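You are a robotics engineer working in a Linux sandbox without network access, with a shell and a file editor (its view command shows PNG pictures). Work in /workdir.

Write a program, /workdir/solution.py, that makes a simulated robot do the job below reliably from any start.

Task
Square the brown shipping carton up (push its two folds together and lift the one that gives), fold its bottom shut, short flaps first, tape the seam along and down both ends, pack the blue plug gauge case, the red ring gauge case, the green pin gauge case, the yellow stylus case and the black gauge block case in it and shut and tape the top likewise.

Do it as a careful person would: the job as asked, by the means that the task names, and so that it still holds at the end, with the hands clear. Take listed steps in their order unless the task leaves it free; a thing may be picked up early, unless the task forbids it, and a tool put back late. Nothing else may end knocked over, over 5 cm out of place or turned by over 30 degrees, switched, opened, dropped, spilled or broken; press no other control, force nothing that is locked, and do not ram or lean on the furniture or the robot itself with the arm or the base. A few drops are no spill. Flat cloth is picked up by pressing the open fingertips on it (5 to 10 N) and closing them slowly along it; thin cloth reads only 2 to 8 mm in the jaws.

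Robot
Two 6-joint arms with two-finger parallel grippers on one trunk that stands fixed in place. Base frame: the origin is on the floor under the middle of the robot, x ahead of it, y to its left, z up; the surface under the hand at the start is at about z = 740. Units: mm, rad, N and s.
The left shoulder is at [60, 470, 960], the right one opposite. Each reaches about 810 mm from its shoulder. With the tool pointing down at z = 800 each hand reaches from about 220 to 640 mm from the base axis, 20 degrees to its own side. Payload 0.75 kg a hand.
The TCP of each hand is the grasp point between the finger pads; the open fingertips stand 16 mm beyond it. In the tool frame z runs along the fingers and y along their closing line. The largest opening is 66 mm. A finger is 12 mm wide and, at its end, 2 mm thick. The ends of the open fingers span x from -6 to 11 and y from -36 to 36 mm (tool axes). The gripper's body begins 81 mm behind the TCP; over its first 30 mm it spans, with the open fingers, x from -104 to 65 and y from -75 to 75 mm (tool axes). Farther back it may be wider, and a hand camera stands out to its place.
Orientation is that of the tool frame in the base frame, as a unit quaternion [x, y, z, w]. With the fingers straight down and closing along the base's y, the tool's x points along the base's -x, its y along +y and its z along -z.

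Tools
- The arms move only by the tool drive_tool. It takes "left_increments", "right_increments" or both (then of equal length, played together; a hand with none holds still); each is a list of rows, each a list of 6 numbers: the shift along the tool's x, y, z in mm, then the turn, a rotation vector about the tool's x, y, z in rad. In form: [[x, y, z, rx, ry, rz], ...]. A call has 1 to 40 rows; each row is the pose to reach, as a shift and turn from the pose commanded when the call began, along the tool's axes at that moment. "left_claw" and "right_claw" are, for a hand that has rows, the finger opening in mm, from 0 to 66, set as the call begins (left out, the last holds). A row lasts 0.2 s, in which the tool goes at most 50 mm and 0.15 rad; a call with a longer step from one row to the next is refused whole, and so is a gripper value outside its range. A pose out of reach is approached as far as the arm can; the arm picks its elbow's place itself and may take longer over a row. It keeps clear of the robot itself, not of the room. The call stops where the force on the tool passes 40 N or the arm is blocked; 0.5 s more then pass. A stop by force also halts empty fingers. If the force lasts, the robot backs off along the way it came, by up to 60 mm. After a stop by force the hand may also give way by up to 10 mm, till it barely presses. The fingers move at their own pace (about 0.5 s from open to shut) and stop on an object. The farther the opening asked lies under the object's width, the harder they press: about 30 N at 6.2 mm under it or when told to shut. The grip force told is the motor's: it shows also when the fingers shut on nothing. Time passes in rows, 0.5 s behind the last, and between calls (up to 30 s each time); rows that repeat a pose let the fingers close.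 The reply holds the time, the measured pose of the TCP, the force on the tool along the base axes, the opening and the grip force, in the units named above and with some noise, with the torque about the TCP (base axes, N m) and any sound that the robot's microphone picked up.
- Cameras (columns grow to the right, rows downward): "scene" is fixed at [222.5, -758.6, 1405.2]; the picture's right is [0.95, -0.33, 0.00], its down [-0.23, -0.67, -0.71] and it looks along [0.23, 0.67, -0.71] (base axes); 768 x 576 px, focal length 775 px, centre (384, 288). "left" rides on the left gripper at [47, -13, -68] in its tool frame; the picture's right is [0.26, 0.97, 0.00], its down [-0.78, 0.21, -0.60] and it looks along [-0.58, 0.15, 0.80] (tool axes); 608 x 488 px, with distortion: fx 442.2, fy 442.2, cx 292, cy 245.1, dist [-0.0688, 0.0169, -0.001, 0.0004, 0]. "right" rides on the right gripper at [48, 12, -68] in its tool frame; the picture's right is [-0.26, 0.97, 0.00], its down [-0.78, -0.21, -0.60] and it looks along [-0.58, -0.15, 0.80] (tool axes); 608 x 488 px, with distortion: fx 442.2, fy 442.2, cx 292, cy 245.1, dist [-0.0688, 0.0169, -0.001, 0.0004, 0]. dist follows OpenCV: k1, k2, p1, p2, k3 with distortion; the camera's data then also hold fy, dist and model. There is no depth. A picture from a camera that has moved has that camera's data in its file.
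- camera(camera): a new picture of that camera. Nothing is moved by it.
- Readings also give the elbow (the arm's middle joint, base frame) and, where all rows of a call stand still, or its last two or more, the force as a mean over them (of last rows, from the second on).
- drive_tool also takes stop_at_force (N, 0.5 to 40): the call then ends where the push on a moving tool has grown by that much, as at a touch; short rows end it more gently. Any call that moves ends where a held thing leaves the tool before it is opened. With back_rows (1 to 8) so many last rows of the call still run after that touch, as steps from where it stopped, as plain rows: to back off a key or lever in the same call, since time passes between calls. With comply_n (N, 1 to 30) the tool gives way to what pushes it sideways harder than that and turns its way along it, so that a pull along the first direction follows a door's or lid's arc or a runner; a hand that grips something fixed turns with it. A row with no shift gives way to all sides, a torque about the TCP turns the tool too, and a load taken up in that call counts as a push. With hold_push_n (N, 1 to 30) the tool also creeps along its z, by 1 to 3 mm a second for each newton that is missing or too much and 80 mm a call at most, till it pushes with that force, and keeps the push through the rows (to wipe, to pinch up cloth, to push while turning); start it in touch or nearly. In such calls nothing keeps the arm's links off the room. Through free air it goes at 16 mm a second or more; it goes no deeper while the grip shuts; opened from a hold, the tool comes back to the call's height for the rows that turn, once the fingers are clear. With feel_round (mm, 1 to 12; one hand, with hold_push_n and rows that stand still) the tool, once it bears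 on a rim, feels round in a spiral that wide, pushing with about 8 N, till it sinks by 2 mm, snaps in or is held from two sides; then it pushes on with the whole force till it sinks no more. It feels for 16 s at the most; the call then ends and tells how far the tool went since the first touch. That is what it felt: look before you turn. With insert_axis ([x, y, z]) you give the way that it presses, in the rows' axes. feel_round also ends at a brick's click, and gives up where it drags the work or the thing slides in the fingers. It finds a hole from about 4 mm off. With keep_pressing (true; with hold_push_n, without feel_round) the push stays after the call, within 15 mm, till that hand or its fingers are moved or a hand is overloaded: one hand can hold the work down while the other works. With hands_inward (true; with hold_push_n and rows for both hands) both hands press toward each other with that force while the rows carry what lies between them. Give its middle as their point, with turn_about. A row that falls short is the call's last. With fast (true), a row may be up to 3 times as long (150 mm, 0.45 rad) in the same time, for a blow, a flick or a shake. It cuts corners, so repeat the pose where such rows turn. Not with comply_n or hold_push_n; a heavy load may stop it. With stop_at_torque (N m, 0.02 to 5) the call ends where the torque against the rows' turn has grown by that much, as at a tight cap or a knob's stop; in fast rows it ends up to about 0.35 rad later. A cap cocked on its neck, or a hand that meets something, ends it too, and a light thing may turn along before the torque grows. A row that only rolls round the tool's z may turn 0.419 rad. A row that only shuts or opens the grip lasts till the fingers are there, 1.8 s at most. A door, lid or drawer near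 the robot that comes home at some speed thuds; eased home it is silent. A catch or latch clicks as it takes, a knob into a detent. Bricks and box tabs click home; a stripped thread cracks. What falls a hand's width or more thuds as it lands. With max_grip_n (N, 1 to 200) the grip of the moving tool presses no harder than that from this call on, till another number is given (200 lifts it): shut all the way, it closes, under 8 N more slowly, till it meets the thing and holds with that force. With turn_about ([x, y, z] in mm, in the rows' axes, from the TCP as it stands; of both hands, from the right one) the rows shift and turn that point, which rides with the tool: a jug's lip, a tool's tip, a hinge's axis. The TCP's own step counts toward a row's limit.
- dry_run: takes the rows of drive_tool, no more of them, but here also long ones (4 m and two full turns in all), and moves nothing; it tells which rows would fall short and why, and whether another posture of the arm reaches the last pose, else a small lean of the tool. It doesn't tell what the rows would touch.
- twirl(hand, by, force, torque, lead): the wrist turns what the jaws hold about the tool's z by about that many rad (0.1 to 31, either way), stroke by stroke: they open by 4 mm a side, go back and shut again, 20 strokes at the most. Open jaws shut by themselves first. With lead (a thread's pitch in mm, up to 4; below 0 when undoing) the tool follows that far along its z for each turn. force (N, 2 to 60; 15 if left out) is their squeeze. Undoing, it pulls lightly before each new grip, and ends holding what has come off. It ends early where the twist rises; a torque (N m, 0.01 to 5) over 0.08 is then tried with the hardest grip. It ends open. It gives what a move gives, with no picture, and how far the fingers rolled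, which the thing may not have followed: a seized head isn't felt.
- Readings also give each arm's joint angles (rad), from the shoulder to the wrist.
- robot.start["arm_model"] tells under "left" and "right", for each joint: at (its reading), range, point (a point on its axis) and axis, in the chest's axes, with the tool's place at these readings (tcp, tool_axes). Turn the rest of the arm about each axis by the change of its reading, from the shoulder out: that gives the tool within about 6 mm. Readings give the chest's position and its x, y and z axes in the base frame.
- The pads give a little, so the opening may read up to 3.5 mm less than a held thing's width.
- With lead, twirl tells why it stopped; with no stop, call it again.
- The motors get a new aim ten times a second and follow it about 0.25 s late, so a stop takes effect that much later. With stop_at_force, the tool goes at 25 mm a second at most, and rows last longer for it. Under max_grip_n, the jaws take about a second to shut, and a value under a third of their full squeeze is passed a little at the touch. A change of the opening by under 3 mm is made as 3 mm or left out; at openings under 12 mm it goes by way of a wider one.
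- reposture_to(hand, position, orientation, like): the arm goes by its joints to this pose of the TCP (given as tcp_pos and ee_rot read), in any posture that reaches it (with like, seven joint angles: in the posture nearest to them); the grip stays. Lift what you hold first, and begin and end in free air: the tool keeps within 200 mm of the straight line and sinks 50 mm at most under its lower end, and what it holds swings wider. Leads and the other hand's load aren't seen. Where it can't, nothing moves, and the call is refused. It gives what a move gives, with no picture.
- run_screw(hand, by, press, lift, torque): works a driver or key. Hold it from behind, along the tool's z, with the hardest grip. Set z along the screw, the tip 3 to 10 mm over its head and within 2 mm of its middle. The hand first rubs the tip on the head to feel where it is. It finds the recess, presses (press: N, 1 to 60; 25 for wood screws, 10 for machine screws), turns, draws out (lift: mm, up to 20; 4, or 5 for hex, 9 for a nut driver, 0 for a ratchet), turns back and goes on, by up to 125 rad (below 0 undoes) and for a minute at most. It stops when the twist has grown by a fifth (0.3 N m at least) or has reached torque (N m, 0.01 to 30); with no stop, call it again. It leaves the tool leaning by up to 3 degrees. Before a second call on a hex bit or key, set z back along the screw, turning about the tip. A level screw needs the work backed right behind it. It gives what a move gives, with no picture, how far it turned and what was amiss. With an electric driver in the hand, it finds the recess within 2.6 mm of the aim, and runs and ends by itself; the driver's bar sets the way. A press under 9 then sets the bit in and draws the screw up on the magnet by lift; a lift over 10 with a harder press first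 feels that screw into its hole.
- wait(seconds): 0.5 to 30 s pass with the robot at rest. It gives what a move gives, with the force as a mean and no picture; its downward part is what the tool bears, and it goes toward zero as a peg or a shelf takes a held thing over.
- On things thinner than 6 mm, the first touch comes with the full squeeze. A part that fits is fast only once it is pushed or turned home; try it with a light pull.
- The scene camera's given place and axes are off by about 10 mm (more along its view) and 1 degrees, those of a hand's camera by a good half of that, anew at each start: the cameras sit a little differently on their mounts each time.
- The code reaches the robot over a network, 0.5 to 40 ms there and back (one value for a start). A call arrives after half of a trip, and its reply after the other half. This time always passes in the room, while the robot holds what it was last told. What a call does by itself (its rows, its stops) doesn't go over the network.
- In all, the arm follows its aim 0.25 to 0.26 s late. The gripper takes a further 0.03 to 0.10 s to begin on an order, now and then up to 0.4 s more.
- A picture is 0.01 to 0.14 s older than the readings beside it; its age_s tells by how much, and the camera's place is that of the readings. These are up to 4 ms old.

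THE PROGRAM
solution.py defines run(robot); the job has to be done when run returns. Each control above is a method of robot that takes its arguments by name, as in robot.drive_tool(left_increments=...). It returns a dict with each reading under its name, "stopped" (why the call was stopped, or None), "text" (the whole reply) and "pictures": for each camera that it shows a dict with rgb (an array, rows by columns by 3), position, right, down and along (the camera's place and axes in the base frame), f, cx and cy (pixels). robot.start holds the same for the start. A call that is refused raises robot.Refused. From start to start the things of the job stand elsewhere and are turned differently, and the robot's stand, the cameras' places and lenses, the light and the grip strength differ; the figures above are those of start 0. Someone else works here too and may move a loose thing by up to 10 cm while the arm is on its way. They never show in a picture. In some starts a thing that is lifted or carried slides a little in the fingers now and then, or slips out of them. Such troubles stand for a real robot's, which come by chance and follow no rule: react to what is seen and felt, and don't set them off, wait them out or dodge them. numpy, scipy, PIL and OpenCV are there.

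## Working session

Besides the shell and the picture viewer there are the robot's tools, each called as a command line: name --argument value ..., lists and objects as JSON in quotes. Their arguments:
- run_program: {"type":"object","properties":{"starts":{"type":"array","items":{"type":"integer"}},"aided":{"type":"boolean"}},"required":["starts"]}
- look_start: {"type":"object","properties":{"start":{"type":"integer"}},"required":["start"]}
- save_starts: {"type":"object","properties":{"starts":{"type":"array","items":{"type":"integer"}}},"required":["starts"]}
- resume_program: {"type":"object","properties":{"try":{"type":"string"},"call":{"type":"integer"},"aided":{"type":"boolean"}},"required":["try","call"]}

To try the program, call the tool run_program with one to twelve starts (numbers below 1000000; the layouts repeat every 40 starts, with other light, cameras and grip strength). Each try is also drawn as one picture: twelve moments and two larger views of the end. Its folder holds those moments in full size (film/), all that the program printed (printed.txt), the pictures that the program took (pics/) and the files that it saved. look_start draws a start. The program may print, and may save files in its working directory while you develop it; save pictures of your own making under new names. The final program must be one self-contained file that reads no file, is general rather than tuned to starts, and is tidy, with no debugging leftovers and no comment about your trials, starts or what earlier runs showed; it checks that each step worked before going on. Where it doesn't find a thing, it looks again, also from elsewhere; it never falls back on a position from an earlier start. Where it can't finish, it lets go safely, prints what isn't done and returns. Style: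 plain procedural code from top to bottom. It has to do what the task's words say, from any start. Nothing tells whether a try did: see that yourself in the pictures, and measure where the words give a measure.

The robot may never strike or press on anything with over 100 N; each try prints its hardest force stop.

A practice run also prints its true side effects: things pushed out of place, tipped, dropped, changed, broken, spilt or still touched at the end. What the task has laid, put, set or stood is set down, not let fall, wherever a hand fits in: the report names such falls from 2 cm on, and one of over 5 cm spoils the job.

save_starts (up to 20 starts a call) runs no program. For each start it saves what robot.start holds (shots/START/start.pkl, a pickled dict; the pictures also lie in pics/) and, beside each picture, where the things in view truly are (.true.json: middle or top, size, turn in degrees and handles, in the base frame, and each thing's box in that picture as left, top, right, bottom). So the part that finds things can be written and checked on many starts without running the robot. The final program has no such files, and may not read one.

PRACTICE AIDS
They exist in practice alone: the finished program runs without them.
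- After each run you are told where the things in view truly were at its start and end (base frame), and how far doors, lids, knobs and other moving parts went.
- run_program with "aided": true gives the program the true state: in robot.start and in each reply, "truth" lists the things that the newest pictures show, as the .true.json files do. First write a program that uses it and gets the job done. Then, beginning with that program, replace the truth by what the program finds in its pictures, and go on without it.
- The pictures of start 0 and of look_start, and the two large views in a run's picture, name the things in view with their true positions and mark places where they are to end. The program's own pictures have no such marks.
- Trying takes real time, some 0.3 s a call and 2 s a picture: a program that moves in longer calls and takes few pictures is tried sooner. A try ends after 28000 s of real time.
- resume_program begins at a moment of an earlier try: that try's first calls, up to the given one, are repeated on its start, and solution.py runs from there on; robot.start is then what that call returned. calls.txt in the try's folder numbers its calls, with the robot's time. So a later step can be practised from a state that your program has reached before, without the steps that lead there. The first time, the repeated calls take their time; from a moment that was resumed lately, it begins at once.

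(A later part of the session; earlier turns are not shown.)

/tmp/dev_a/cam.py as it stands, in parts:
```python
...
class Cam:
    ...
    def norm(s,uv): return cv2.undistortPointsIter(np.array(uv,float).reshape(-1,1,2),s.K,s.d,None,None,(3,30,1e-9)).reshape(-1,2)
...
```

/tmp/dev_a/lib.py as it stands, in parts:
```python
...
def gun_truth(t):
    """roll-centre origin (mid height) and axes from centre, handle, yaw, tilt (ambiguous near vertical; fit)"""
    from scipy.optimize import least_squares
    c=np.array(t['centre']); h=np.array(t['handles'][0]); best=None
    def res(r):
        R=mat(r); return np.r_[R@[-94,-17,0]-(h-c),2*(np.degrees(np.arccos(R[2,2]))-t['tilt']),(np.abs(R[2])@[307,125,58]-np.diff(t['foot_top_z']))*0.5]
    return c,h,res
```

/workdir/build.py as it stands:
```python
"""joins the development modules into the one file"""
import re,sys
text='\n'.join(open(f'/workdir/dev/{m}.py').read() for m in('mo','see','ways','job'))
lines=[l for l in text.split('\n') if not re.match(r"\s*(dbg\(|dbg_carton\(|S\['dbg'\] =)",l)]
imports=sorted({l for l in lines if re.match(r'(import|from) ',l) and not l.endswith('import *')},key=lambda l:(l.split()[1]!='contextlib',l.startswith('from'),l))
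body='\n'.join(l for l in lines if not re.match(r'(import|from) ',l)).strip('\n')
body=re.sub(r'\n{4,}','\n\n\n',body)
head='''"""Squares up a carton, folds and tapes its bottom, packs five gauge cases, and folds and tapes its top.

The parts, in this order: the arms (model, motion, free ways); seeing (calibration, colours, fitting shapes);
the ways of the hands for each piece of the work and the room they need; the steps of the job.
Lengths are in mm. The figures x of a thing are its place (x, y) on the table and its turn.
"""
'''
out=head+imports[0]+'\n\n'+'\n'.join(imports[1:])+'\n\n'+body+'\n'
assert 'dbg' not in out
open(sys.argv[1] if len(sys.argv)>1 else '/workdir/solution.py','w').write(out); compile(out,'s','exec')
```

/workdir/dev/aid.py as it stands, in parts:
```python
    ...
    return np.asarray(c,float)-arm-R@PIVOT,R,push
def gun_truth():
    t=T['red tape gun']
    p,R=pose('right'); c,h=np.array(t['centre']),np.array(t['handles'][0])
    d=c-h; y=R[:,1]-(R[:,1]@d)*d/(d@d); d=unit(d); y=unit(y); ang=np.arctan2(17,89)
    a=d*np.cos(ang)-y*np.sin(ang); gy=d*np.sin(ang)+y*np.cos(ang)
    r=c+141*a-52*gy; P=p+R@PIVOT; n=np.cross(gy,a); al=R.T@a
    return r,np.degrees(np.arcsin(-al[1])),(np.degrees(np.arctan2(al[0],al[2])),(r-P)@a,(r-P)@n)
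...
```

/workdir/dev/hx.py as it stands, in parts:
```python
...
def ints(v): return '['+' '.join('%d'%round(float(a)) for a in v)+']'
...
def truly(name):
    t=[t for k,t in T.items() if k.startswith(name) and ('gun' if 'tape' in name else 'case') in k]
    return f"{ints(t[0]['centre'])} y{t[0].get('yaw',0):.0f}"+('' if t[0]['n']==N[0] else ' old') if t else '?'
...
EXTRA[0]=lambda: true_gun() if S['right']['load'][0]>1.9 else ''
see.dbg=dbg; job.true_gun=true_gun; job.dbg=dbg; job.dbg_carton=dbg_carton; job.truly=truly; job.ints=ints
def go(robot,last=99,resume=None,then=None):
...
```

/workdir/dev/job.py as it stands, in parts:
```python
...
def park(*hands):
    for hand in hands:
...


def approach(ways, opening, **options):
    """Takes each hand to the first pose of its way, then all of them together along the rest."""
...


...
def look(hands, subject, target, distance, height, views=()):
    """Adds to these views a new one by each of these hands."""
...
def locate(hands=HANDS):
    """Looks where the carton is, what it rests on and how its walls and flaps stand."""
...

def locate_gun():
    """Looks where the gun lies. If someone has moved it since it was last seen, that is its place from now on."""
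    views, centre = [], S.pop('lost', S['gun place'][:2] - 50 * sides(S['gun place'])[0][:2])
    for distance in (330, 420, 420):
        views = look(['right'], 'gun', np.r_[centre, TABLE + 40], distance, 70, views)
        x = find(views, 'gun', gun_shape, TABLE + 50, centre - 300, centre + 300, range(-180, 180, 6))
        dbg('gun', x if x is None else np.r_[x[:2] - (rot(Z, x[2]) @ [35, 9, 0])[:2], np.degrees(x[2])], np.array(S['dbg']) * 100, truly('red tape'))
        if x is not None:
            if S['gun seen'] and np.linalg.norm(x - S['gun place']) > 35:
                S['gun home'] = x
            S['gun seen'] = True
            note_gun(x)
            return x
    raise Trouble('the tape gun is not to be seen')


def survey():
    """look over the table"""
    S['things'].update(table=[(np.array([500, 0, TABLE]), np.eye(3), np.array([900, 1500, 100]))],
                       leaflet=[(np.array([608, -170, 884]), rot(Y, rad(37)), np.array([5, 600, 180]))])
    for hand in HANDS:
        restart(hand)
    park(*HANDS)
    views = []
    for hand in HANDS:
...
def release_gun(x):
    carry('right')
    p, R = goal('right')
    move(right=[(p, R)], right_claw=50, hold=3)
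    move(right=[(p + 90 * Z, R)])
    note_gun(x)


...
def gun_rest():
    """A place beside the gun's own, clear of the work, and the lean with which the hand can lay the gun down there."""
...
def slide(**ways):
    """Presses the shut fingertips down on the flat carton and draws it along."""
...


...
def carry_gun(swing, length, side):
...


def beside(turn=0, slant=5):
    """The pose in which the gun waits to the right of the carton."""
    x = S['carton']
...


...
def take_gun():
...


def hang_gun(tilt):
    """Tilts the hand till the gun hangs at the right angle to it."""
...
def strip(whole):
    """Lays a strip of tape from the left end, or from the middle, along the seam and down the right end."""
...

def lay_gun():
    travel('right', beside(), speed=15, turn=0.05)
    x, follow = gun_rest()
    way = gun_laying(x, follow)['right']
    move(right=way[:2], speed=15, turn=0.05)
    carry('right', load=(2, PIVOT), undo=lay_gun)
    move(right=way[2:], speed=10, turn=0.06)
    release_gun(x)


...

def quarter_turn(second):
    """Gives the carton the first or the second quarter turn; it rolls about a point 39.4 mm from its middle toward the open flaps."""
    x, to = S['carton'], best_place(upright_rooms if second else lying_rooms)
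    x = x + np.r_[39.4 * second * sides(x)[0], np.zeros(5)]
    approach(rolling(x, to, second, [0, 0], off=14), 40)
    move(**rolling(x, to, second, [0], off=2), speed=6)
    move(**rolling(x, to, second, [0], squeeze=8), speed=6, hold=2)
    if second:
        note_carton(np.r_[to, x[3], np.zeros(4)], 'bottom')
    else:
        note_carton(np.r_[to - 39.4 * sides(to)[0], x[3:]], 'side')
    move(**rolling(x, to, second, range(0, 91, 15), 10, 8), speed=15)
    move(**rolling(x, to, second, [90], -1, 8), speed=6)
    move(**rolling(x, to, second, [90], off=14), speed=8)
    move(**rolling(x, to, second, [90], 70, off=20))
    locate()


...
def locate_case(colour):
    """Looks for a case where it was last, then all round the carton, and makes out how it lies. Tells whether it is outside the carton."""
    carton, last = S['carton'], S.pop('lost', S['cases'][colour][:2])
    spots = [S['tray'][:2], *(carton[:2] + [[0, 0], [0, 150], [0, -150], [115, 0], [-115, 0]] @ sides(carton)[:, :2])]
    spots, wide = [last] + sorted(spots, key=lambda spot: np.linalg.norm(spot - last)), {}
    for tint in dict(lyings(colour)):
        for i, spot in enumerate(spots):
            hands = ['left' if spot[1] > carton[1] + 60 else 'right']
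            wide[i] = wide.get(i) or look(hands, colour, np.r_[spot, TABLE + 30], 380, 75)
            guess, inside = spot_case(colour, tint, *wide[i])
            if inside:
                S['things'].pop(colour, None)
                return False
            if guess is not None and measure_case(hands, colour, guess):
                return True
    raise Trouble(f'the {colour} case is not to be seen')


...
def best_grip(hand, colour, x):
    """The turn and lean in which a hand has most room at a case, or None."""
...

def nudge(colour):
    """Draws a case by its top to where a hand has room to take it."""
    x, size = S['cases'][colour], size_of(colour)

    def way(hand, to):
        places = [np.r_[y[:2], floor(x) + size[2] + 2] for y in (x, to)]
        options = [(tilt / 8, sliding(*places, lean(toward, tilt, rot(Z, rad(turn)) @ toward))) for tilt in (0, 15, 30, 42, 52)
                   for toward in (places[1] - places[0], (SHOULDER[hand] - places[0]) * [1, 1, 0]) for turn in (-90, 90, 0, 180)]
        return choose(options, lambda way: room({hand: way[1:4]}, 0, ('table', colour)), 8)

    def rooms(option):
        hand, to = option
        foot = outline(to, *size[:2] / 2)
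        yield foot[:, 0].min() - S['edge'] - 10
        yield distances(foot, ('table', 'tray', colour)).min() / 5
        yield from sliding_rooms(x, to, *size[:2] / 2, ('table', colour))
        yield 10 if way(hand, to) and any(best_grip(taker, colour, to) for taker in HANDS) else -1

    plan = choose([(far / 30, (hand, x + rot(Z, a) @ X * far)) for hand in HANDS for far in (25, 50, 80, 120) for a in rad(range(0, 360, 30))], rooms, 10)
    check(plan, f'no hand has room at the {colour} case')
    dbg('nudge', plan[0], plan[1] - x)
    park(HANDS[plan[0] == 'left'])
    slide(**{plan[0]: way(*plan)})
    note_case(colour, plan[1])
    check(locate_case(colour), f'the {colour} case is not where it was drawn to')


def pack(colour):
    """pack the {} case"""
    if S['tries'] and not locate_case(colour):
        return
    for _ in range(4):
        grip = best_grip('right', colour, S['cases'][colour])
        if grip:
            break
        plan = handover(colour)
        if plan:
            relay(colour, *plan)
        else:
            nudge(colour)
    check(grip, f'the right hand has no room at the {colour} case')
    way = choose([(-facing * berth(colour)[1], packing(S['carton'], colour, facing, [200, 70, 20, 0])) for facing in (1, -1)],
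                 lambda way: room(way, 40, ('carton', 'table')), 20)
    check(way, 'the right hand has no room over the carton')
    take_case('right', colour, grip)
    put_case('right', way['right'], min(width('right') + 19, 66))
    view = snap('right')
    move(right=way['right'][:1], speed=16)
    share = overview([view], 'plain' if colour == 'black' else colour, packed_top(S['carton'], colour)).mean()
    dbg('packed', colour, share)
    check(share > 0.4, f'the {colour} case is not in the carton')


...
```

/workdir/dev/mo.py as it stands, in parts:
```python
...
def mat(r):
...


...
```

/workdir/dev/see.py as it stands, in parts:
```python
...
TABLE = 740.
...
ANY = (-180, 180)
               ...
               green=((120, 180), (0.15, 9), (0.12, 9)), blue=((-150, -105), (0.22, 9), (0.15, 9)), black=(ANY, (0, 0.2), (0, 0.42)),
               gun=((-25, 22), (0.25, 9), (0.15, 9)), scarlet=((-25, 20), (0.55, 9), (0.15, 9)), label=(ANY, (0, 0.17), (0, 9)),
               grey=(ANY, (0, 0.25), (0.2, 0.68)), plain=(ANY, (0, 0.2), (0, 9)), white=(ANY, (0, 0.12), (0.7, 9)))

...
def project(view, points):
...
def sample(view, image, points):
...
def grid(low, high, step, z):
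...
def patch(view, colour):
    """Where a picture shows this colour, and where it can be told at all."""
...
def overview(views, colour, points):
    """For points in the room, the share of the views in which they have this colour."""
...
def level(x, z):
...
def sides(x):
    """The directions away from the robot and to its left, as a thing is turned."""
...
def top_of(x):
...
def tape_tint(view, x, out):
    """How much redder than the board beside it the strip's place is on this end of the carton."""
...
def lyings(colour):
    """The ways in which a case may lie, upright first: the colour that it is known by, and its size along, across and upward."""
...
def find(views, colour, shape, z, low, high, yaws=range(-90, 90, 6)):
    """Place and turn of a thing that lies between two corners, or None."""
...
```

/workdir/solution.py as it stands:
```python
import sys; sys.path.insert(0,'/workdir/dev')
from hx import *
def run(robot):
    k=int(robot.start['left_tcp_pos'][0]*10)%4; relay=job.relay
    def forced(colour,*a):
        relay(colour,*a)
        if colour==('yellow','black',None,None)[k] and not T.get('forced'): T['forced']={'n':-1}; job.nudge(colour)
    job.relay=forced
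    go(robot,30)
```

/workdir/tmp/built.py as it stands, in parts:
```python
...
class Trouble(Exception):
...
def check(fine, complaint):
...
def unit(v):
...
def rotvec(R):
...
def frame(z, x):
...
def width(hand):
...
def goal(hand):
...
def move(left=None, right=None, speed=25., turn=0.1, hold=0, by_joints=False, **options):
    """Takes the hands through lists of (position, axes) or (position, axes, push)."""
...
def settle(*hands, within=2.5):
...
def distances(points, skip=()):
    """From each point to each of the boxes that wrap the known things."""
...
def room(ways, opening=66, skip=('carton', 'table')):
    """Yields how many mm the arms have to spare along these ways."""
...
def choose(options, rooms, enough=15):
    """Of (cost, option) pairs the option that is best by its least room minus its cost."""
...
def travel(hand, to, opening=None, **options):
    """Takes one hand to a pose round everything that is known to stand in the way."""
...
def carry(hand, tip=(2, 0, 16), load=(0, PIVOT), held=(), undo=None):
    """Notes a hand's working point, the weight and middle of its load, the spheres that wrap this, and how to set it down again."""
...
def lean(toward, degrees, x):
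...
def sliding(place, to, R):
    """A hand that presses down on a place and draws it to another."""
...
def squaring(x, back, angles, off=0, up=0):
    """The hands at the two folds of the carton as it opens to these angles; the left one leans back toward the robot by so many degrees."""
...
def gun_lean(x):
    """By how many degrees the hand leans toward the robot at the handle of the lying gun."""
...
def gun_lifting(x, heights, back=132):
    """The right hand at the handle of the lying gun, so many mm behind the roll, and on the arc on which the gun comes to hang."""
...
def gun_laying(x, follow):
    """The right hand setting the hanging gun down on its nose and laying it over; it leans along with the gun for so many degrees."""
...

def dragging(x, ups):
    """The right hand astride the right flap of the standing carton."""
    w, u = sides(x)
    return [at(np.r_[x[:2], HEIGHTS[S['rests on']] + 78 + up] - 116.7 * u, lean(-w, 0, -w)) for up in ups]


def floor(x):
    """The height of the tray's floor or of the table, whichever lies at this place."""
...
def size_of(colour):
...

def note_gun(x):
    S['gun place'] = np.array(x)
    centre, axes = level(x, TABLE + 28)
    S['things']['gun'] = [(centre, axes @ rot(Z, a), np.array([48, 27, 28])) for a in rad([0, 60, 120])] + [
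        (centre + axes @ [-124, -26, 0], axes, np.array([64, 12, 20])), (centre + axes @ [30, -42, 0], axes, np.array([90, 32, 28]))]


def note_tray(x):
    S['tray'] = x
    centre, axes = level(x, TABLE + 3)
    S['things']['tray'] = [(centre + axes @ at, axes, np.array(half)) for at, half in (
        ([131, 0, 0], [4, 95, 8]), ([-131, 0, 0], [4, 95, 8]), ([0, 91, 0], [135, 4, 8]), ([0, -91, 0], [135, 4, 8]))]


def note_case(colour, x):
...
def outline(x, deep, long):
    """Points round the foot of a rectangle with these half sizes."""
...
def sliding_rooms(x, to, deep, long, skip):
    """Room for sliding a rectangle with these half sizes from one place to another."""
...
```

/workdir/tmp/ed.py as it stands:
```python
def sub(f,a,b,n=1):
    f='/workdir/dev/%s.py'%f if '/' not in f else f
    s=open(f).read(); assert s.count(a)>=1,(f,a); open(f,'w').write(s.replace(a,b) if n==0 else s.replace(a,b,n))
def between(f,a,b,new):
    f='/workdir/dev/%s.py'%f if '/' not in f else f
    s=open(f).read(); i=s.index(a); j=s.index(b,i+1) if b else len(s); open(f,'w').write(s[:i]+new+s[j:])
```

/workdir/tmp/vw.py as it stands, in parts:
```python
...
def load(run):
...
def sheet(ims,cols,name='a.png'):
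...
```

```bash
cd /workdir/tmp; cat > e6.py <<'E'
from ed import *
sub('see',"label=(ANY, (0, 0.17), (0, 9)),","tape=((-25, 75), (0.45, 9), (0.15, 9)),\n               label=(ANY, (0, 0.17), (0, 9)),")
sub('see',"(0, 9)),\n               grey=(ANY, (0, 0.25), (0.2, 0.68)), plain","(0, 9)), grey=(ANY, (0, 0.25), (0.2, 0.68)), plain")
open('/workdir/dev/see.py','a').write('''

def gun_points():
    """Points all over the gun's handle, and points on its roll and its roller, in the gun's axes."""
    handle = [[along, -26 + 10.5 * np.cos(a), 14.5 * np.sin(a)] for along in range(-186, -61, 14) for a in rad(range(0, 360, 45))]
    tape = [[along + r * np.cos(a), left + r * np.sin(a), up] for along, left, r, step in ((0, 0, 51, 15), (106, -61, 11, 60))
            for a in rad(range(0, 360, step)) for up in (-20, 21)]
    return np.array(handle), np.array(tape)


def find_fallen_gun(views, around):
    """Origin and axes of the gun, however it lies, and how well the pictures agree with them."""
    def evidence(view, colour):
        (mask, known), board = patch(view, colour), patch(view, 'brown')[0]
        return cv2.GaussianBlur(np.float32(mask - (1. - mask) * known * (1 - board)), (0, 0), 1.5)

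    def agreement(origins, axes):
        parts = [origins[:, None] + np.einsum('nij,mj->nmi', axes, points) for points in gun_points()]
        sunk = np.maximum(TABLE - 3 - np.hstack(parts)[..., 2].min(axis=1), 0)
        return np.mean([sample(v, image, points).mean(axis=1) for v, pair in zip(views, images) for image, points in zip(pair, parts)], axis=0) - sunk / 100

    images, rng = [(evidence(v, 'gun'), evidence(v, 'tape')) for v in views], np.random.default_rng(0)
    points = np.vstack([grid(around - 380, around + 380, 6, z) for z in TABLE + np.arange(10, 300, 6)])
    red = points[sum(sample(v, pair[0], points) for v, pair in zip(views, images)) > max(1.4, len(views) / 2 - 0.5)]
    a, b = rng.choice(red, (2, 20000)) if len(red) else np.zeros((2, 1, 3))
    ends = [(a, b) for a, b in zip(a, b) if 60 < np.linalg.norm(b - a) < 130][:1500]
    if not ends:
        return None, None, 0.
    axes = np.array([frame(b - a, rng.normal(size=3))[:, [2, 0, 1]] for a, b in ends for _ in range(6)])
    origins = np.repeat(np.mean(ends, axis=1), 6, axis=0) + axes @ [124, 26, 0]
    for spread in 0.85 ** np.arange(14):
        best = np.argsort(-agreement(origins, axes))[:int(10 + 90 * spread)]
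        wobble = rng.normal(size=(len(best), 25, 6)) * spread * (np.arange(25) > 0)[:, None] * [0.3, 0.08, 0.08, 8, 4, 4]
        middles = (origins[best] - axes[best] @ [70, 26, 0])[:, None] + np.einsum('nij,nkj->nki', axes[best], wobble[..., 3:])
        axes = np.repeat(axes[best], 25, axis=0) @ mat(wobble[..., :3].reshape(-1, 3))
        origins = middles.reshape(-1, 3) + axes @ [70, 26, 0]
    agrees = agreement(origins, axes)
    return origins[agrees.argmax()], axes[agrees.argmax()], agrees.max()
''')
E
python3 e6.py; cat > v9.py <<'E'
from vw import *
import time
def show(v,o,A):
    im=v['rgb'].copy()
    for pts,c in zip(gun_points(),((0,255,255),(0,0,255))):
        for p in np.int32(project(v,o+pts@A.T)): cv2.circle(im,tuple(p),2,c,-1)
    return im[...,::-1]
ims=[]
for r,lo in(('070_start57',183),('070_start61',191),('070_start118',0),('068_start333',0)):
    V=load(r); V=[v for v in V if v['n']>lo and 'gun' in v['where'] and v['hand']=='right']
    for k in range(0,min(len(V)-2,9),3):
        W=V[k:k+3]; t=[t for v in W for t in v['truth'] if 'gun' in t['name']][0]; t0=time.time()
        o,A,q=find_fallen_gun(W,np.array([330.,-380]))
        print(r,[v['n'] for v in W],round(q,2),o is not None and (o+A@[-35,-9,0]-t['centre'],o+A@[-124,-26,0]-t['handles'][0],A[:,2]),round(time.time()-t0,1))
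        if k==0 and lo and o is not None: ims+=[show(v,o,A) for v in W]
sheet(ims,3)
E
python3 v9.py
```

```text
070_start57 [185, 187, 189] 0.49 (array([26.5 , 13.77, 58.5 ]), array([ 27.18, -26.22, -26.72]), array([ 0.16,  0.95, -0.28])) 1.2
070_start57 [203, 205, 207] 0.0 False 0.2
070_start57 [221, 223, 225] 0.0 False 0.2
070_start61 [193, 195, 211] 0.56 (array([ 24.91, -69.41, 115.26]), array([  39.59, -128.43,   31.38]), array([ 0.92, -0.3 , -0.25])) 1.2
070_start118 [49, 51, 58] 0.41 (array([-13.98,  -7.51,  97.  ]), array([129.46,  13.52,  21.83]), array([0.4 , 0.86, 0.31])) 1.1
070_start118 [117, 119, 172] 0.69 (array([ 7.61, -2.6 , -8.12]), array([13.11, -2.99, -6.79]), array([ 0.02, -0.  ,  1.  ])) 1.1
068_start333 [49, 51, 58] 0.36 (array([ 48.82,   1.69, -10.98]), array([ 53.1 ,   2.97, -11.11]), array([-0.  ,  0.01,  1.  ])) 1.1
068_start333 [149, 151, 204] 0.72 (array([11.91,  2.04, -8.92]), array([17.45,  0.04, -6.65]), array([0.02, 0.01, 1.  ])) 1.1
068_start333 [411, 413, 456] 0.6 (array([13.71,  1.89, -6.19]), array([19.17,  0.07, -7.35]), array([ 0.01, -0.08,  1.  ])) 1.1
```

View /workdir/tmp/a.png

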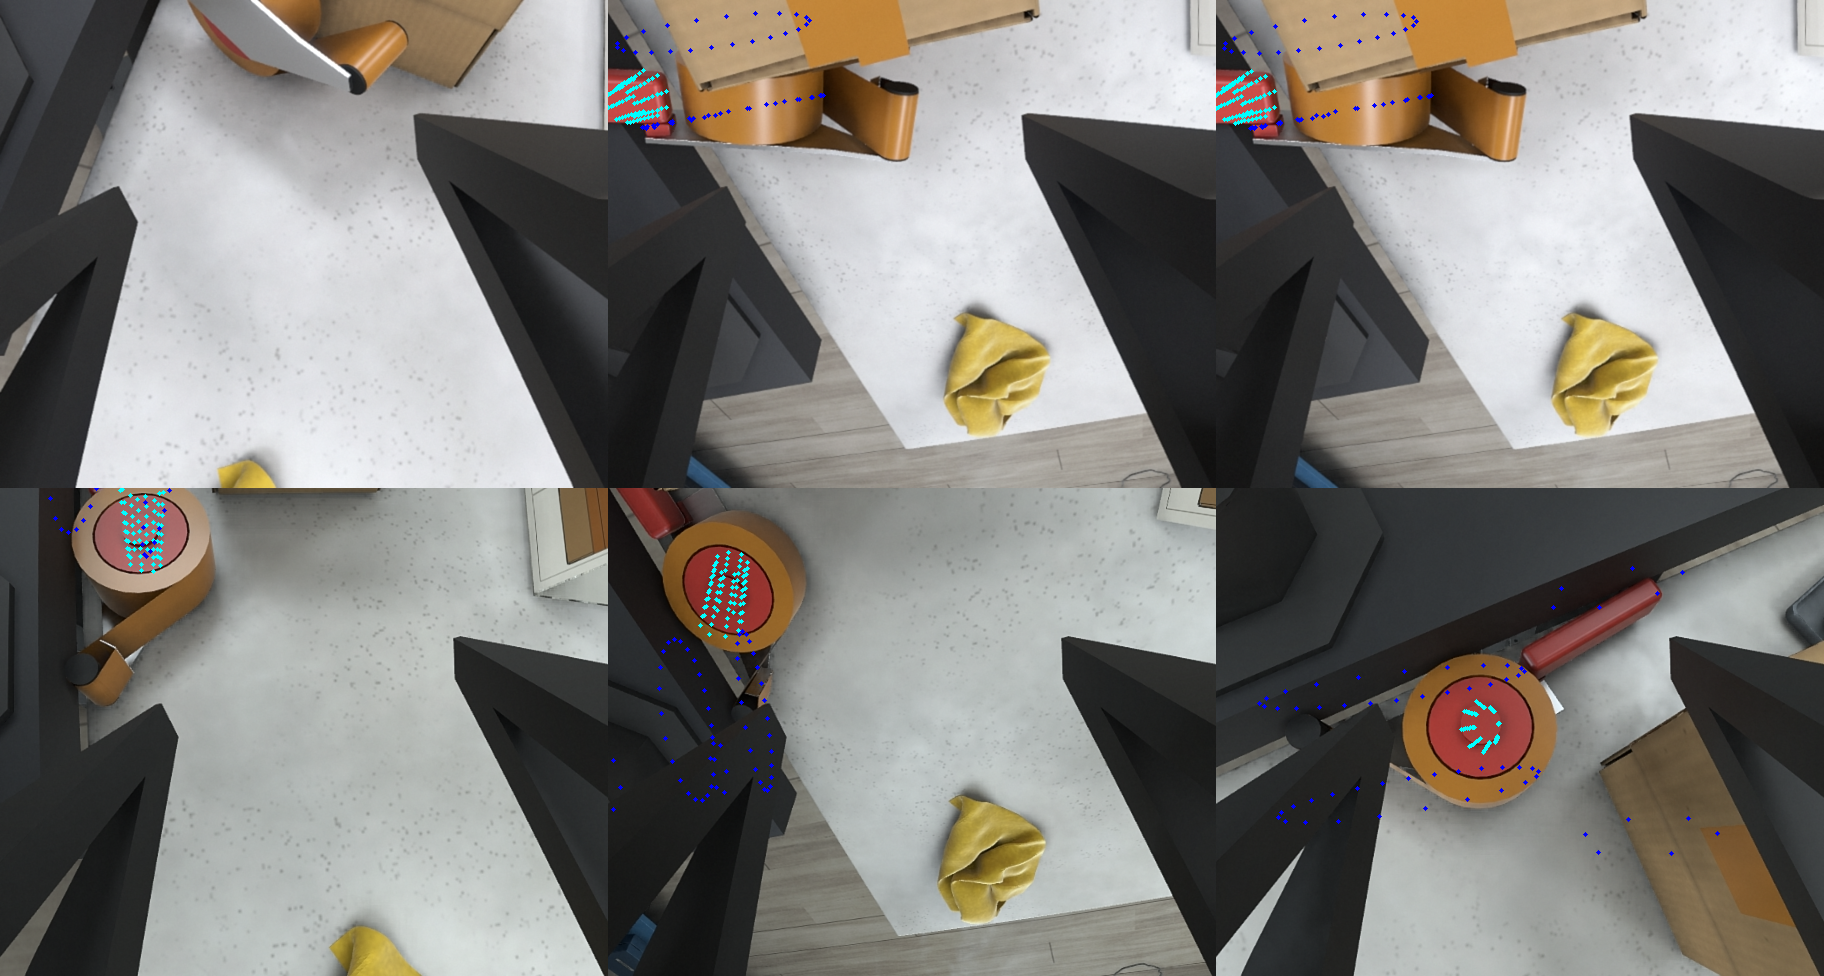

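```bash
cd /workdir; grep -E "take_gun|hang_gun|held|lay_gun" runs/070_start60/trace.txt | head -24 | sed -E 's/\| .* M\[[^]]*\] y[-0-9]+ t[-0-9,]+//' | cut -c1-170
```

```text
#129 grip_gun<take_gun r[298 -615 762] e[-2 0 -1] F[2 0 2] w54    
#130 grip_gun<take_gun r[298 -614 761] e[-2 1 -2] F[2 -1 7] w22    
#131 take_gun<tape_up r[371 -615 1039] e[-1 0 -13] F[0 1 -8] w22    roller[530 -649 858] sw-38 rock0 rel[452 190 -66]
#132 take_gun<tape_up r[371 -615 1048] e[-1 0 -5] F[-1 0 -8] w22    roller[530 -649 866] sw-38 rock0 rel[452 190 -58]
#133 hang_gun<tape_up r[363 -455 908] e[-1 0 -2] F[4 0 1] w22    roller[524 -463 968] sw19 rock1 rel[268 170 45]
#135 measure_gun<hang_gun r[361 -457 908] e[-2 -2 -2] F[-4 0 -10] w22    roller[391 -441 913] sw19 rock0 rel[257 35 -10]
#137 measure_gun<hang_gun r[363 -457 909] e[-1 -2 -1] F[-7 1 -10] w22    roller[361 -429 914] sw19 rock1 rel[247 5 -9]
   . 138 held [20 245 -3 0 -1] 0.94 [-34 320 201] roller[361 -429 914] sw19 rock1 rel[247 5 -9]
#139 hang_gun<tape_up r[357 -468 909] e[-7 -13 -1] F[4 0 -1] w22    roller[532 -451 972] sw21 rock1 rel[256 176 48]
#140 hang_gun<tape_up r[363 -455 907] e[-1 0 -3] F[4 1 0] w22    roller[529 -466 971] sw23 rock1 rel[270 175 47]
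#142 measure_gun<hang_gun r[361 -456 908] e[-2 -1 -2] F[-4 0 -9] w22    roller[372 -455 911] sw25 rock1 rel[272 18 -12]
#144 measure_gun<hang_gun r[363 -455 909] e[-1 0 -1] F[-5 1 -8] w22    roller[369 -449 912] sw25 rock1 rel[266 14 -11]
   . 145 held [25 246 -2 0 0] 0.88 [-34 320 201] roller[369 -449 912] sw25 rock1 rel[266 14 -11]
#160 hang_gun<tape_up r[358 -455 909] e[0 -1 -1] F[6 0 2] w23    roller[374 -482 915] sw23 rock6 rel[302 16 -8]
#162 measure_gun<hang_gun r[357 -454 909] e[-1 1 -1] F[-5 3 -9] w23    roller[386 -471 915] sw24 rock6 rel[290 27 -9]
#164 measure_gun<hang_gun r[355 -455 909] e[-3 0 -1] F[-7 2 -10] w23    roller[379 -433 915] sw23 rock6 rel[253 18 -9]
   . 165 held [25 248 0 5 -3] 0.93 [-37 355 130] roller[379 -433 915] sw23 rock6 rel[253 18 -9]
#182 lay_gun<tape_up r[550 -653 764] e[-1 0 -1] F[2 0 -1] w22    roller[565 -677 767] sw22 rock5 rel[489 211 -157]
#183 lay_gun<tape_up r[315 -617 839] e[22 -4 75] F[3 -1 1] w22    roller[551 -658 770] sw-67 rock0 rel[471 196 -154]
#184 lay_gun<tape_up r[293 -615 765] e[0 -1 1] F[2 -2 3] w22    roller[541 -658 770] sw-86 rock1 rel[471 186 -154]
#185 release_gun<lay_gun r[292 -614 764] e[-1 -1 0] F[2 -1 2] w50    
#186 release_gun<lay_gun r[292 -614 852] e[-1 -1 -3] F[0 0 -4] w50    
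#363 grip_gun<take_gun r[298 -617 764] e[-1 0 1] F[2 -1 3] w54    
#364 grip_gun<take_gun r[298 -617 762] e[-2 0 -1] F[2 -1 6] w22    
```

```bash
cd /workdir/tmp; cat > e7.py <<'E'
from ed import *
between('see','def gun_points():',None,'''def gun_points():
    """Points on the gun's handle, on its roll and roller, and on its hub, in the gun's axes."""
    def ring(along, left, radius, up, step):
        return [[along + radius * np.cos(a), left + radius * np.sin(a), up] for a in rad(range(0, 360, step))]

    handle = [[along, -26 + 10.5 * np.cos(a), 14.5 * np.sin(a)] for along in range(-186, -59, 18) for a in rad(range(0, 360, 45))]
    tape = [point for up in (-20, 22) for point in ring(0, 0, 51, up, 15) + ring(106, -61, 11, up, 60)]
    return np.array(handle), np.array(tape), np.array(ring(0, 0, 35, 27, 20))


def find_fallen_gun(views, around):
    """Origin and axes of the gun, however it lies, and how well the pictures agree with them."""
    def evidence(view, colour):
        (mask, known), board = patch(view, colour), patch(view, 'brown')[0]
        return cv2.GaussianBlur(np.float32(mask - (1. - mask) * known * (1 - board)), (0, 0), 1.5)

    def agreement(origins, axes):
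        parts, total = [origins[:, None] + points @ axes.transpose(0, 2, 1) for points in gun_points()], 0
        for view, (red, tape) in zip(views, images):
            facing = np.clip(np.sum((view['eye'] - origins) * axes[..., 2], axis=1) / 100, 0, 1)
            total += sum(share * sample(view, image, points).mean(axis=1) for share, image, points in zip((0.5, 0.5, facing / 4), (red, tape, red), parts))
        return total / len(views) - np.maximum(TABLE - 3 - np.hstack(parts)[..., 2].min(axis=1), 0) / 100

    images, rng = [(evidence(v, 'gun'), evidence(v, 'tape')) for v in views], np.random.default_rng(0)
    points = np.vstack([grid(around - 280, around + 280, 5, z) for z in TABLE + np.arange(10, 300, 5)])
    points = points[sum(sample(v, red, points) for v, (red, _) in zip(views, images)) > max(1.4, len(views) / 2 - 0.5)]
    ends = [(a, b) for a, b in (rng.choice(points, (20000, 2)) if len(points) else []) if 50 < np.linalg.norm(b - a) < 130][:1500]
    if not ends:
        return None, None, 0.
    axes = np.array([frame(b - a, rng.normal(size=3))[:, [2, 0, 1]] for a, b in ends for _ in range(6)])
    origins = np.repeat(np.mean(ends, axis=1), 6, axis=0) + axes @ [124, 26, 0]
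    for spread in 0.85 ** np.arange(16):
        best = np.argsort(-agreement(origins, axes))[:int(10 + 150 * spread)]
        wobble = rng.normal(size=(len(best), 25, 6)) * spread * (np.arange(25) > 0)[:, None] * [0.3, 0.08, 0.08, 12, 4, 4]
        middles = origins[best, None] + (wobble[..., 3:] - [70, 26, 0]) @ axes[best].transpose(0, 2, 1)
        axes = np.repeat(axes[best], 25, axis=0) @ mat(wobble[..., :3].reshape(-1, 3))
        origins = middles.reshape(-1, 3) + axes @ [70, 26, 0]
    agrees = agreement(origins, axes)
    return origins[agrees.argmax()], axes[agrees.argmax()], agrees.max()
''')
sub('ways','def dragging(x, ups):','''def gun_toppling(x):
    """The right hand rolling the gun over onto its plate, when it has come to lie on the edge of its roll."""
    ahead, left = sides(x)
    return [at(np.r_[x[:2], TABLE + 79 * cos(a) + 27 * sin(a)] - (S['gun'][1] - 116) * ahead + (a / 3 - 26) * left,
               rot(ahead, rad(a)) @ lean(-ahead, gun_lean(x), -ahead), point=PIVOT) for a in (0, 20, 40, 55)]


def gun_fetching(origin, axes, turn, swing, back):
    """The right hand at the handle of the gun, however this lies, and lifting it clear of the carton. The closing line is turned about
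    the handle, and the hand swung about the closing line, by so many degrees."""
    along, line = axes[:, 0], rot(axes[:, 0], rad(turn)) @ axes[:, 1]
    z = rot(line, rad(swing)) @ along
    R, grip = frame(z, np.cross(line, z)), origin + axes @ [-back, -26, 0]
    nose, first = grip + (back + 116) * along, np.degrees(np.arcsin(-along[2]))
    away, righting = 45 * unit((origin - top_of(S['carton'])) * [1, 1, 0]), rotvec(frame(-Z, np.cross(Z, line)) @ R.T)
    return [at(grip - 60 * z, R, point=PIVOT)] + [
        at(nose + (back + 116) * (Z * sin(a) - unit(along * [1, 1, 0]) * cos(a)) + t * away + up * Z, mat(t * righting) @ R, point=PIVOT)
        for t, up in ((0, 0), (0.25, 0), (0.5, 0), (0.75, 0), (1, 0), (1, 100)) for a in [first + t * max(52 - first, 0)]]


def dragging(x, ups):''')
between('ways','def note_gun(x):','def note_tray(','''def wrap_gun(origin, axes):
    S['things']['gun'] = [(origin, axes @ rot(Z, a), np.array([48, 27, 27])) for a in rad([0, 60, 120])] + [
        (origin + axes @ [-124, -26, 0], axes, np.array([64, 12, 19])), (origin + axes @ [30, -42, 0], axes, np.array([90, 32, 27]))]


def note_gun(x):
    S['gun place'] = np.array(x)
    wrap_gun(*level(x, TABLE + 29))


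''')
between('job','def locate_gun():','def survey():','''def round_carton(last):
    """Places at which to look for a lost thing, from its last place on, each with the hand that looks there."""
    carton = S['carton']
    spots = [S['tray'][:2], *(carton[:2] + [[0, 0], [0, 150], [0, -150], [115, 0], [-115, 0], [0, -330]] @ sides(carton)[:, :2])]
    return [(spot, ['left' if spot[1] > carton[1] + 60 else 'right']) for spot in [last] + sorted(spots, key=lambda spot: np.linalg.norm(spot - last))]


def locate_gun():
    """Looks where the gun lies, and fetches it if it is not ready to hand. If someone has moved it, its new place is its own."""
    for _ in range(5):
        views, centre, x = [], S['gun place'][:2] - 50 * sides(S['gun place'])[0][:2], None
        while x is None and len(views) < 2 and 'lost' not in S:
            views = look(['right'], 'gun', np.r_[centre, TABLE + 40], 330 + 90 * len(views), 70, views)
            x = find(views, 'gun', gun_shape, TABLE + 50, centre - 220, centre + 220, range(-45, 46, 5))
            dbg('gun', x if x is None else np.r_[x[:2] - (rot(Z, x[2]) @ [35, 9, 0])[:2], np.degrees(x[2])], np.array(S['dbg']) * 100, truly('red tape'))
        if x is not None:
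            if S['gun seen'] and np.linalg.norm(x - S['gun place']) > 35:
                S['gun home'] = x
            S['gun seen'] = True
            note_gun(x)
            dbg('gun room', min(room(gun_lifting(x, [0, 60]), 54, ('table', 'gun', 'clutter'))))
            if min(room(gun_lifting(x, [0, 60]), 54, ('table', 'gun', 'clutter'))) > -15:
                return x
        fetch_gun(*seek_gun())
    raise Trouble('the tape gun does not come to lie ready')


def seek_gun():
    """Origin and axes of the gun, wherever it has fallen."""
    for spot, hands in round_carton(S.pop('lost', S['things']['gun'][0][0][:2] if 'gun' in S['things'] else S['gun place'][:2])):
        points = grid(spot - 350, spot + 350, 4, TABLE + 45)
        red = points[overview(look(hands, 'gun', np.r_[spot, TABLE + 45], 460, 72), 'gun', points) > 0.5]
        if len(red) < 25:
            continue
        nearest = red[np.linalg.norm(red[:, :2] - spot, axis=1).argmin()]
        target, views = red[np.linalg.norm(red - nearest, axis=1) < 200].mean(axis=0), []
        for _ in range(6):
            views = look(hands, 'gun', target, 380, 55, views)
            origin, axes, agrees = find_fallen_gun(views, target)
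            dbg_gun(origin, axes, agrees)
            if agrees > 0.4:
                target = origin + axes @ [-50, -15, 0]
                wrap_gun(origin, axes)
            if agrees > 0.55 and len(views) > 3:
                return origin, axes
    raise Trouble('the tape gun is not to be seen')


''')
sub('job',"""    move(right=[(p + 90 * Z, R)])
    note_gun(x)""","""    move(right=[(p - 50 * R[:, 2], R), (p - 50 * R[:, 2] + 40 * Z, R)])
    note_gun(x)""")
between('job','def lay_gun():','def quarter_turn(','''def lay_gun(on_edge=False):
    travel('right', beside(), speed=15, turn=0.05)
    x, follow = gun_rest()
    way = gun_laying(x, follow)['right']
    move(right=way[:2], speed=15, turn=0.05)
    carry('right', load=(2, PIVOT), undo=lambda: release_gun(x))
    move(right=way[2:-2] + gun_toppling(x) if on_edge else way[2:], speed=10, turn=0.06)
    release_gun(x)


def best_fetch(origin, axes):
    """Of the ways to take the gun by its handle, across its narrow sides or across its broad ones, one that leaves room; or None."""
    grips = [(side / 15 + abs(skew) / 4 + (back - 132) / 10 + 4 * (1 + (rot(line, rad(swing)) @ axes[:, 0])[2]), (side + skew, swing, back))
             for side in (0, 90) for skew in (0, -12, 12, -24, 24) for line in [rot(axes[:, 0], rad(side + skew)) @ axes[:, 1]]
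             for swing in range(-105, 106, 15) for back in (132, 155)]
    return choose(grips, lambda grip: room(dict(right=gun_fetching(origin, axes, *grip)), 48, ('gun',)), 12)


def fetch_gun(origin, axes):
    """Takes up the gun, however it lies, and lays it down ready; or draws it to where there is more room."""
    S['gun seen'], grip = False, best_fetch(origin, axes)
    dbg('fetch', grip)
    park('left')
    if not grip:
        x = np.r_[(origin - axes @ [35, 9, 0])[:2], np.arctan2(axes[1, 0], axes[0, 0])]
        top = origin + Z * (53 * np.hypot(*axes[2, :2]) + 29 * abs(axes[2, 2]))
        shift = nudge('gun', x, (150, 55), top, lambda shift: 10 if best_fetch(origin + shift, axes) else shift @ unit(S['gun home'] - x) / 40)
        wrap_gun(origin + shift, axes)
        S['lost'] = (origin + shift)[:2]
        return
    way, length = gun_fetching(origin, axes, *grip), grip[2] + 116
    approach(dict(right=way[:2]), 48, speed=10)
    settle('right')
    move(right=[goal('right')], right_claw=0, hold=4)
    check(17 < width('right') < 38, 'the handle is not between the fingers')
    S['things'].pop('gun')
    carry_gun(np.clip(np.degrees(np.arcsin(axes[:, 0] @ way[-1][1][:, 0])), -38, 38), length, 0)
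    move(right=way[2:], speed=8, turn=0.06)
    travel('right', beside(), speed=15, turn=0.05)
    for tilt in (-20, 63):
        carry_gun(tilt, length, 0)
        move(right=[beside()], speed=15, turn=0.05, hold=2)
    carry_gun(25, length, 0)
    lay_gun(on_edge=width('right') > 26)


def tape_up():
    """tape the seam"""
    if not S['tries'] or not S['taped']:
        S['taped'] = False
        take_gun()
        hang_gun(59)
        if min(S['carton'][[4, 6]]) < 1.5 or S['tries'] > 2:
            strip(False)
            hang_gun(26)
        strip(True)
        S['taped'] = True
        lay_gun()
    locate_gun()
    x = locate()
    u = sides(x)[1]
    for hand, o in zip(HANDS, (u, -u)):
        shunned = [dict(eye=top_of(x) + 400 * rot(Z, a) @ o + 250 * Z) for a in (1.4, 2.4, -2.4, -1.4)]
        tint = tape_tint(look([hand], 'carton', top_of(x) + 60 * o, 330, 42, shunned)[-1], x, o)
        dbg('tint', 100 * tint)
        S['taped'] = tint > 0.05
        check(S['taped'], f'there is no tape down the {hand} end')


''')
between('job',"    carton, last = S['carton'], S.pop('lost', S['cases'][colour][:2])","            wide[i] =","""    spots, wide = round_carton(S.pop('lost', S['cases'][colour][:2])), {}
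    for tint in dict(lyings(colour)):
        for i, (spot, hands) in enumerate(spots):
""")
between('job','def nudge(colour):','def pack(colour):','''def nudge(name, x, half, top, worth):
    """Draws a thing by its top to where a hand has room to take it, and returns the shift; worth rates a shift."""
    def way(hand, shift):
        options = [(tilt / 8, sliding(top, top + shift, lean(toward, tilt, rot(Z, rad(turn)) @ toward))) for tilt in (0, 15, 30, 42, 52)
                   for toward in (shift, (SHOULDER[hand] - top) * [1, 1, 0]) for turn in (-90, 90, 0, 180)]
        return choose(options, lambda way: room({hand: way[1:4]}, 0, ('table', name)), 8)

    def rooms(option):
        hand, shift = option
        foot = outline(x + shift, *half)
        yield max(foot[:, 0].min() - S['edge'] - 10, shift[0] / 4)
        yield distances(foot, ('table', 'tray', 'stand', name)).min() / 5
        yield from sliding_rooms(x, x + shift, *half, ('table', name))
        yield 10 if way(hand, shift) else -1
        yield worth(shift)

    plan = choose([(far / 30, (hand, rot(Z, a) @ X * far)) for hand in HANDS for far in (25, 50, 80, 120) for a in rad(range(0, 360, 30))], rooms, 10)
    check(plan, f'no hand has room to draw the {name} one aside')
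    dbg('nudge', *plan)
    park(HANDS[plan[0] == 'left'])
    slide(**{plan[0]: way(*plan)})
    return plan[1]


def nudge_case(colour):
    x, size = S['cases'][colour], size_of(colour)
    note_case(colour, x + nudge(colour, x, size[:2] / 2, np.r_[x[:2], floor(x) + size[2] + 2],
                                lambda shift: 10 if any(best_grip(hand, colour, x + shift) for hand in HANDS) else -1))
    check(locate_case(colour), f'the {colour} case is not where it was drawn to')


''')
sub('job',"            nudge(colour)\n","            nudge_case(colour)\n")
sub('job',"check(plan, f'no hand has room to draw the {name} one aside')","check(plan, 'no hand has room to draw it aside')")
sub('/workdir/build.py',"dbg_carton\\(|","dbg_carton\\(|dbg_gun\\(|")
sub('hx',"see.dbg=dbg;",'''def gun_truth():
    t=T.get('red tape gun')
    return f"c{ints(t['centre'])} h{ints(t['handles'][0])} yaw{t['yaw']:.0f} tilt{t.get('tilt',0):.0f}"+('' if t['n']==N[0] else ' old') if t else '?'
def dbg_gun(o,A,q): log(f"   . {N[0]} fallen q{q:.2f}",'' if o is None else f"c{ints(o+A@[-35,-9,0])} h{ints(o+A@[-124,-26,0])} z{ints(100*A[:,2])}",'|',gun_truth())
job.dbg_gun=dbg_gun
see.dbg=dbg;''')
E
python3 e7.py; cd ../dev; python3 -c "import hx"; cat ../tmp/mv.py
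```

```text
"""random displacements / falls of a case: can it be packed?"""
from mock import *
import copy
def trial(s,n):
    steps=job.STEPS; job.STEPS=steps[:9]; r=run(s); job.STEPS=steps
    if 'ok' not in r: print(r); return
    job.spot_case=lambda colour,view: TRUE[0].copy()
    base={k:copy.deepcopy(v) for k,v in S.items() if k!='robot'}; rng=np.random.default_rng(s)
    realfit=job.fit; rl=job.locate_case
    for i in range(n):
        S.update(copy.deepcopy(base)); k=rng.integers(5); c=list(CASES)[k]
        for d in list(CASES)[:k]: del S['things'][d]
        kind=rng.choice(['tray','spot','fall'])
        plan=handover(c); x0=S['cases'][c] if kind=='tray' or not plan else plan[1]
        if kind=='fall': S['lies'][c]=lyings(c)[rng.integers(len(lyings(c)))]
        for _ in range(200):
            x=x0+np.r_[(rot(Z,rng.uniform(0,7))@X)[:2]*rng.uniform(30,100),rng.uniform(-1,1)*(3 if kind=='fall' else .3)]
            o=outline(x,*size_of(c)[:2]/2)+[0,0,-3]
            inside=np.all(np.abs(sides(S['carton'])[:,:2]@(x[:2]-S['carton'][:2]))<[80,115])
            if distances(np.vstack([o,o+[0,0,20]]),('table',c)).min()>(1 if kind=='fall' else 4) and not inside and o[:,0].min()>S['edge']: break
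        note_case(c,x); LOG.clear(); t0=time.time()
        job.locate_case=lambda colour:True
        try: job.pack(c); res='ok'
        except Trouble as e: res='FAIL '+str(e)+str([f'{f.name}:{f.lineno}' for f in traceback.extract_tb(e.__traceback__)[1:] if f.filename.endswith('job.py') and f.name!='check'])
        print(s,c,kind,S['lies'][c][1],np.round(x*[1,1,57.3]),np.round(S['carton'][:2]),res,LOG,round(time.time()-t0),flush=True)
for s in sys.argv[1:]: trial(int(s),6)
```

```bash
cd /workdir; grep -n "^def " dev/job.py | tr '\n' ' ' | cut -c1-1800; echo; cd tmp; cat > f7.py <<'E'
from vw import *
import job,ways
load('070_start307'); x=S['carton']; print(x,S['edge'])
def parts(to,back):
    nearest = outline(to, 131, 196)[:, 0].min()
    return [to[0]-S['edge']-60, nearest-S['edge']+106, nearest-183,
      min(room(dict(left=squaring(to, back, [2, 76], 10)['left'] + squaring(to, back, [76])['left']), 0)),
      *[min(room(dict(right=squaring(to, back, [a])['right']))) for a in (2,45,90,110,125,132,138)],
      min(sliding_rooms(x, to, 131, 196, ('carton', 'table', 'stand')))]
res=[]
for dx in range(0,91,10):
    for dy in range(-80,61,20):
        for turn in (0,12,24,32):
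            to=x+np.r_[dx,dy,rad(turn),np.zeros(5)]; p=np.array(parts(to,0)); res.append((p.min(),dx,dy,turn,p))
for r in sorted(res,key=lambda r:-r[0])[:10]: print(np.round(r[:4]),np.round(r[4]))
E
python3 f7.py
```

```text
14:def park(*hands): 20:def approach(ways, opening, **options): 27:def viewpoint(hand, subject, target, distance, height, others, rolls=range(0, 360, 40)): 46:def look(hands, subject, target, distance, height, views=()): 56:def locate(hands=HANDS): 81:def round_carton(last): 88:def locate_gun(): 108:def seek_gun(): 129:def survey(): 168:def grip_gun(back): 184:def release_gun(x): 192:def draw_gun(to): 204:def gun_rest(): 214:def gun_aside(): 219:def gun_back(): 232:def stroke(hand, x, to, spots): 241:def slide(**ways): 249:def lay_out(): 273:def square(): 300:def best_place(rooms, *arguments): 310:def stand_up(): 325:def miss(hand): 331:def fold_short(): 343:def fold_long(): 357:def fold(): 366:def carry_gun(swing, length, side): 372:def beside(turn=0, slant=5): 378:def measure_gun(): 399:def take_gun(): 406:def hang_gun(tilt): 420:def listen(way, speed): 426:def strip(whole): 442:def lay_gun(on_edge=False): 452:def best_fetch(origin, axes): 460:def fetch_gun(origin, axes): 488:def tape_up(): 511:def quarter_turn(second): 529:def turn_over(): 538:def spread(): 549:def drag(to): 561:def make_room(): 580:def bring_back(): 590:def spot_case(colour, tint, view): 603:def measure_case(hands, colour, guess): 617:def locate_case(colour): 632:def grip_rooms(hand, colour, x, turn, pitch): 636:def best_grip(hand, colour, x): 645:def handover_rooms(colour, plan): 657:def handover(colour): 665:def take_case(hand, colour, grip): 682:def put_case(hand, way, opening): 694:def relay(colour, grip, x, pitch): 702:def nudge(name, x, half, top, worth): 726:def nudge_case(colour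): 733:def pack(colour): 759:def finish(): 764:def draw_back(hand): 779:def set_down(hand): 784:def recover(): 795:def attempt(step, *arguments): 812:def run(robot): 

[286.62 -82.72  -0.4    0.01   0.07  -0.03  -0.04   0.  ] 197.25
[ -1.  30. -40.  24.] [59. 90. -1.  9.  2. 82. 52. 41. 33. 26. 17. -1.]
[ -1.  30. -20.  24.] [59. 90. -1.  8. 15. 83. 47. 35. 20.  8. -1. 20.]
[ -5.  40. -40.  24.] [ 69. 100.   9.   9.  -5.  79.  51.  40.  32.  22.  13.  -4.]
[ -6.  40. -20.  24.] [ 69. 100.   9.   8.  11.  90.  46.  33.  16.   4.  -6.  17.]
[ -9.  50. -40.  24.] [ 79. 110.  19.   9.  -9.  76.  50.  38.  28.  17.   8.  -1.]
[ -9.  50. -20.  24.] [ 79. 110.  19.   8.   7.  89.  45.  32.  11.  -0.  -9.  14.]
[-11.  60. -40.  24.] [ 89. 120.  29.   9. -11.  74.  49.  37.  24.  12.   4.  -6.]
[-11.  20. -40.  24.] [ 49.  80. -11.  10.  11.  75.  52.  42.  35.  30.  22.  -2.]
[-11.  20. -20.  24.] [ 49.  80. -11.  10.  20.  75.  48.  36.  24.  13.   3.  24.]
[-12.  50. -40.  32.] [ 79.  85.  -7.   6. -10.  75.  55.  44.  36.  29.  21. -12.]
```

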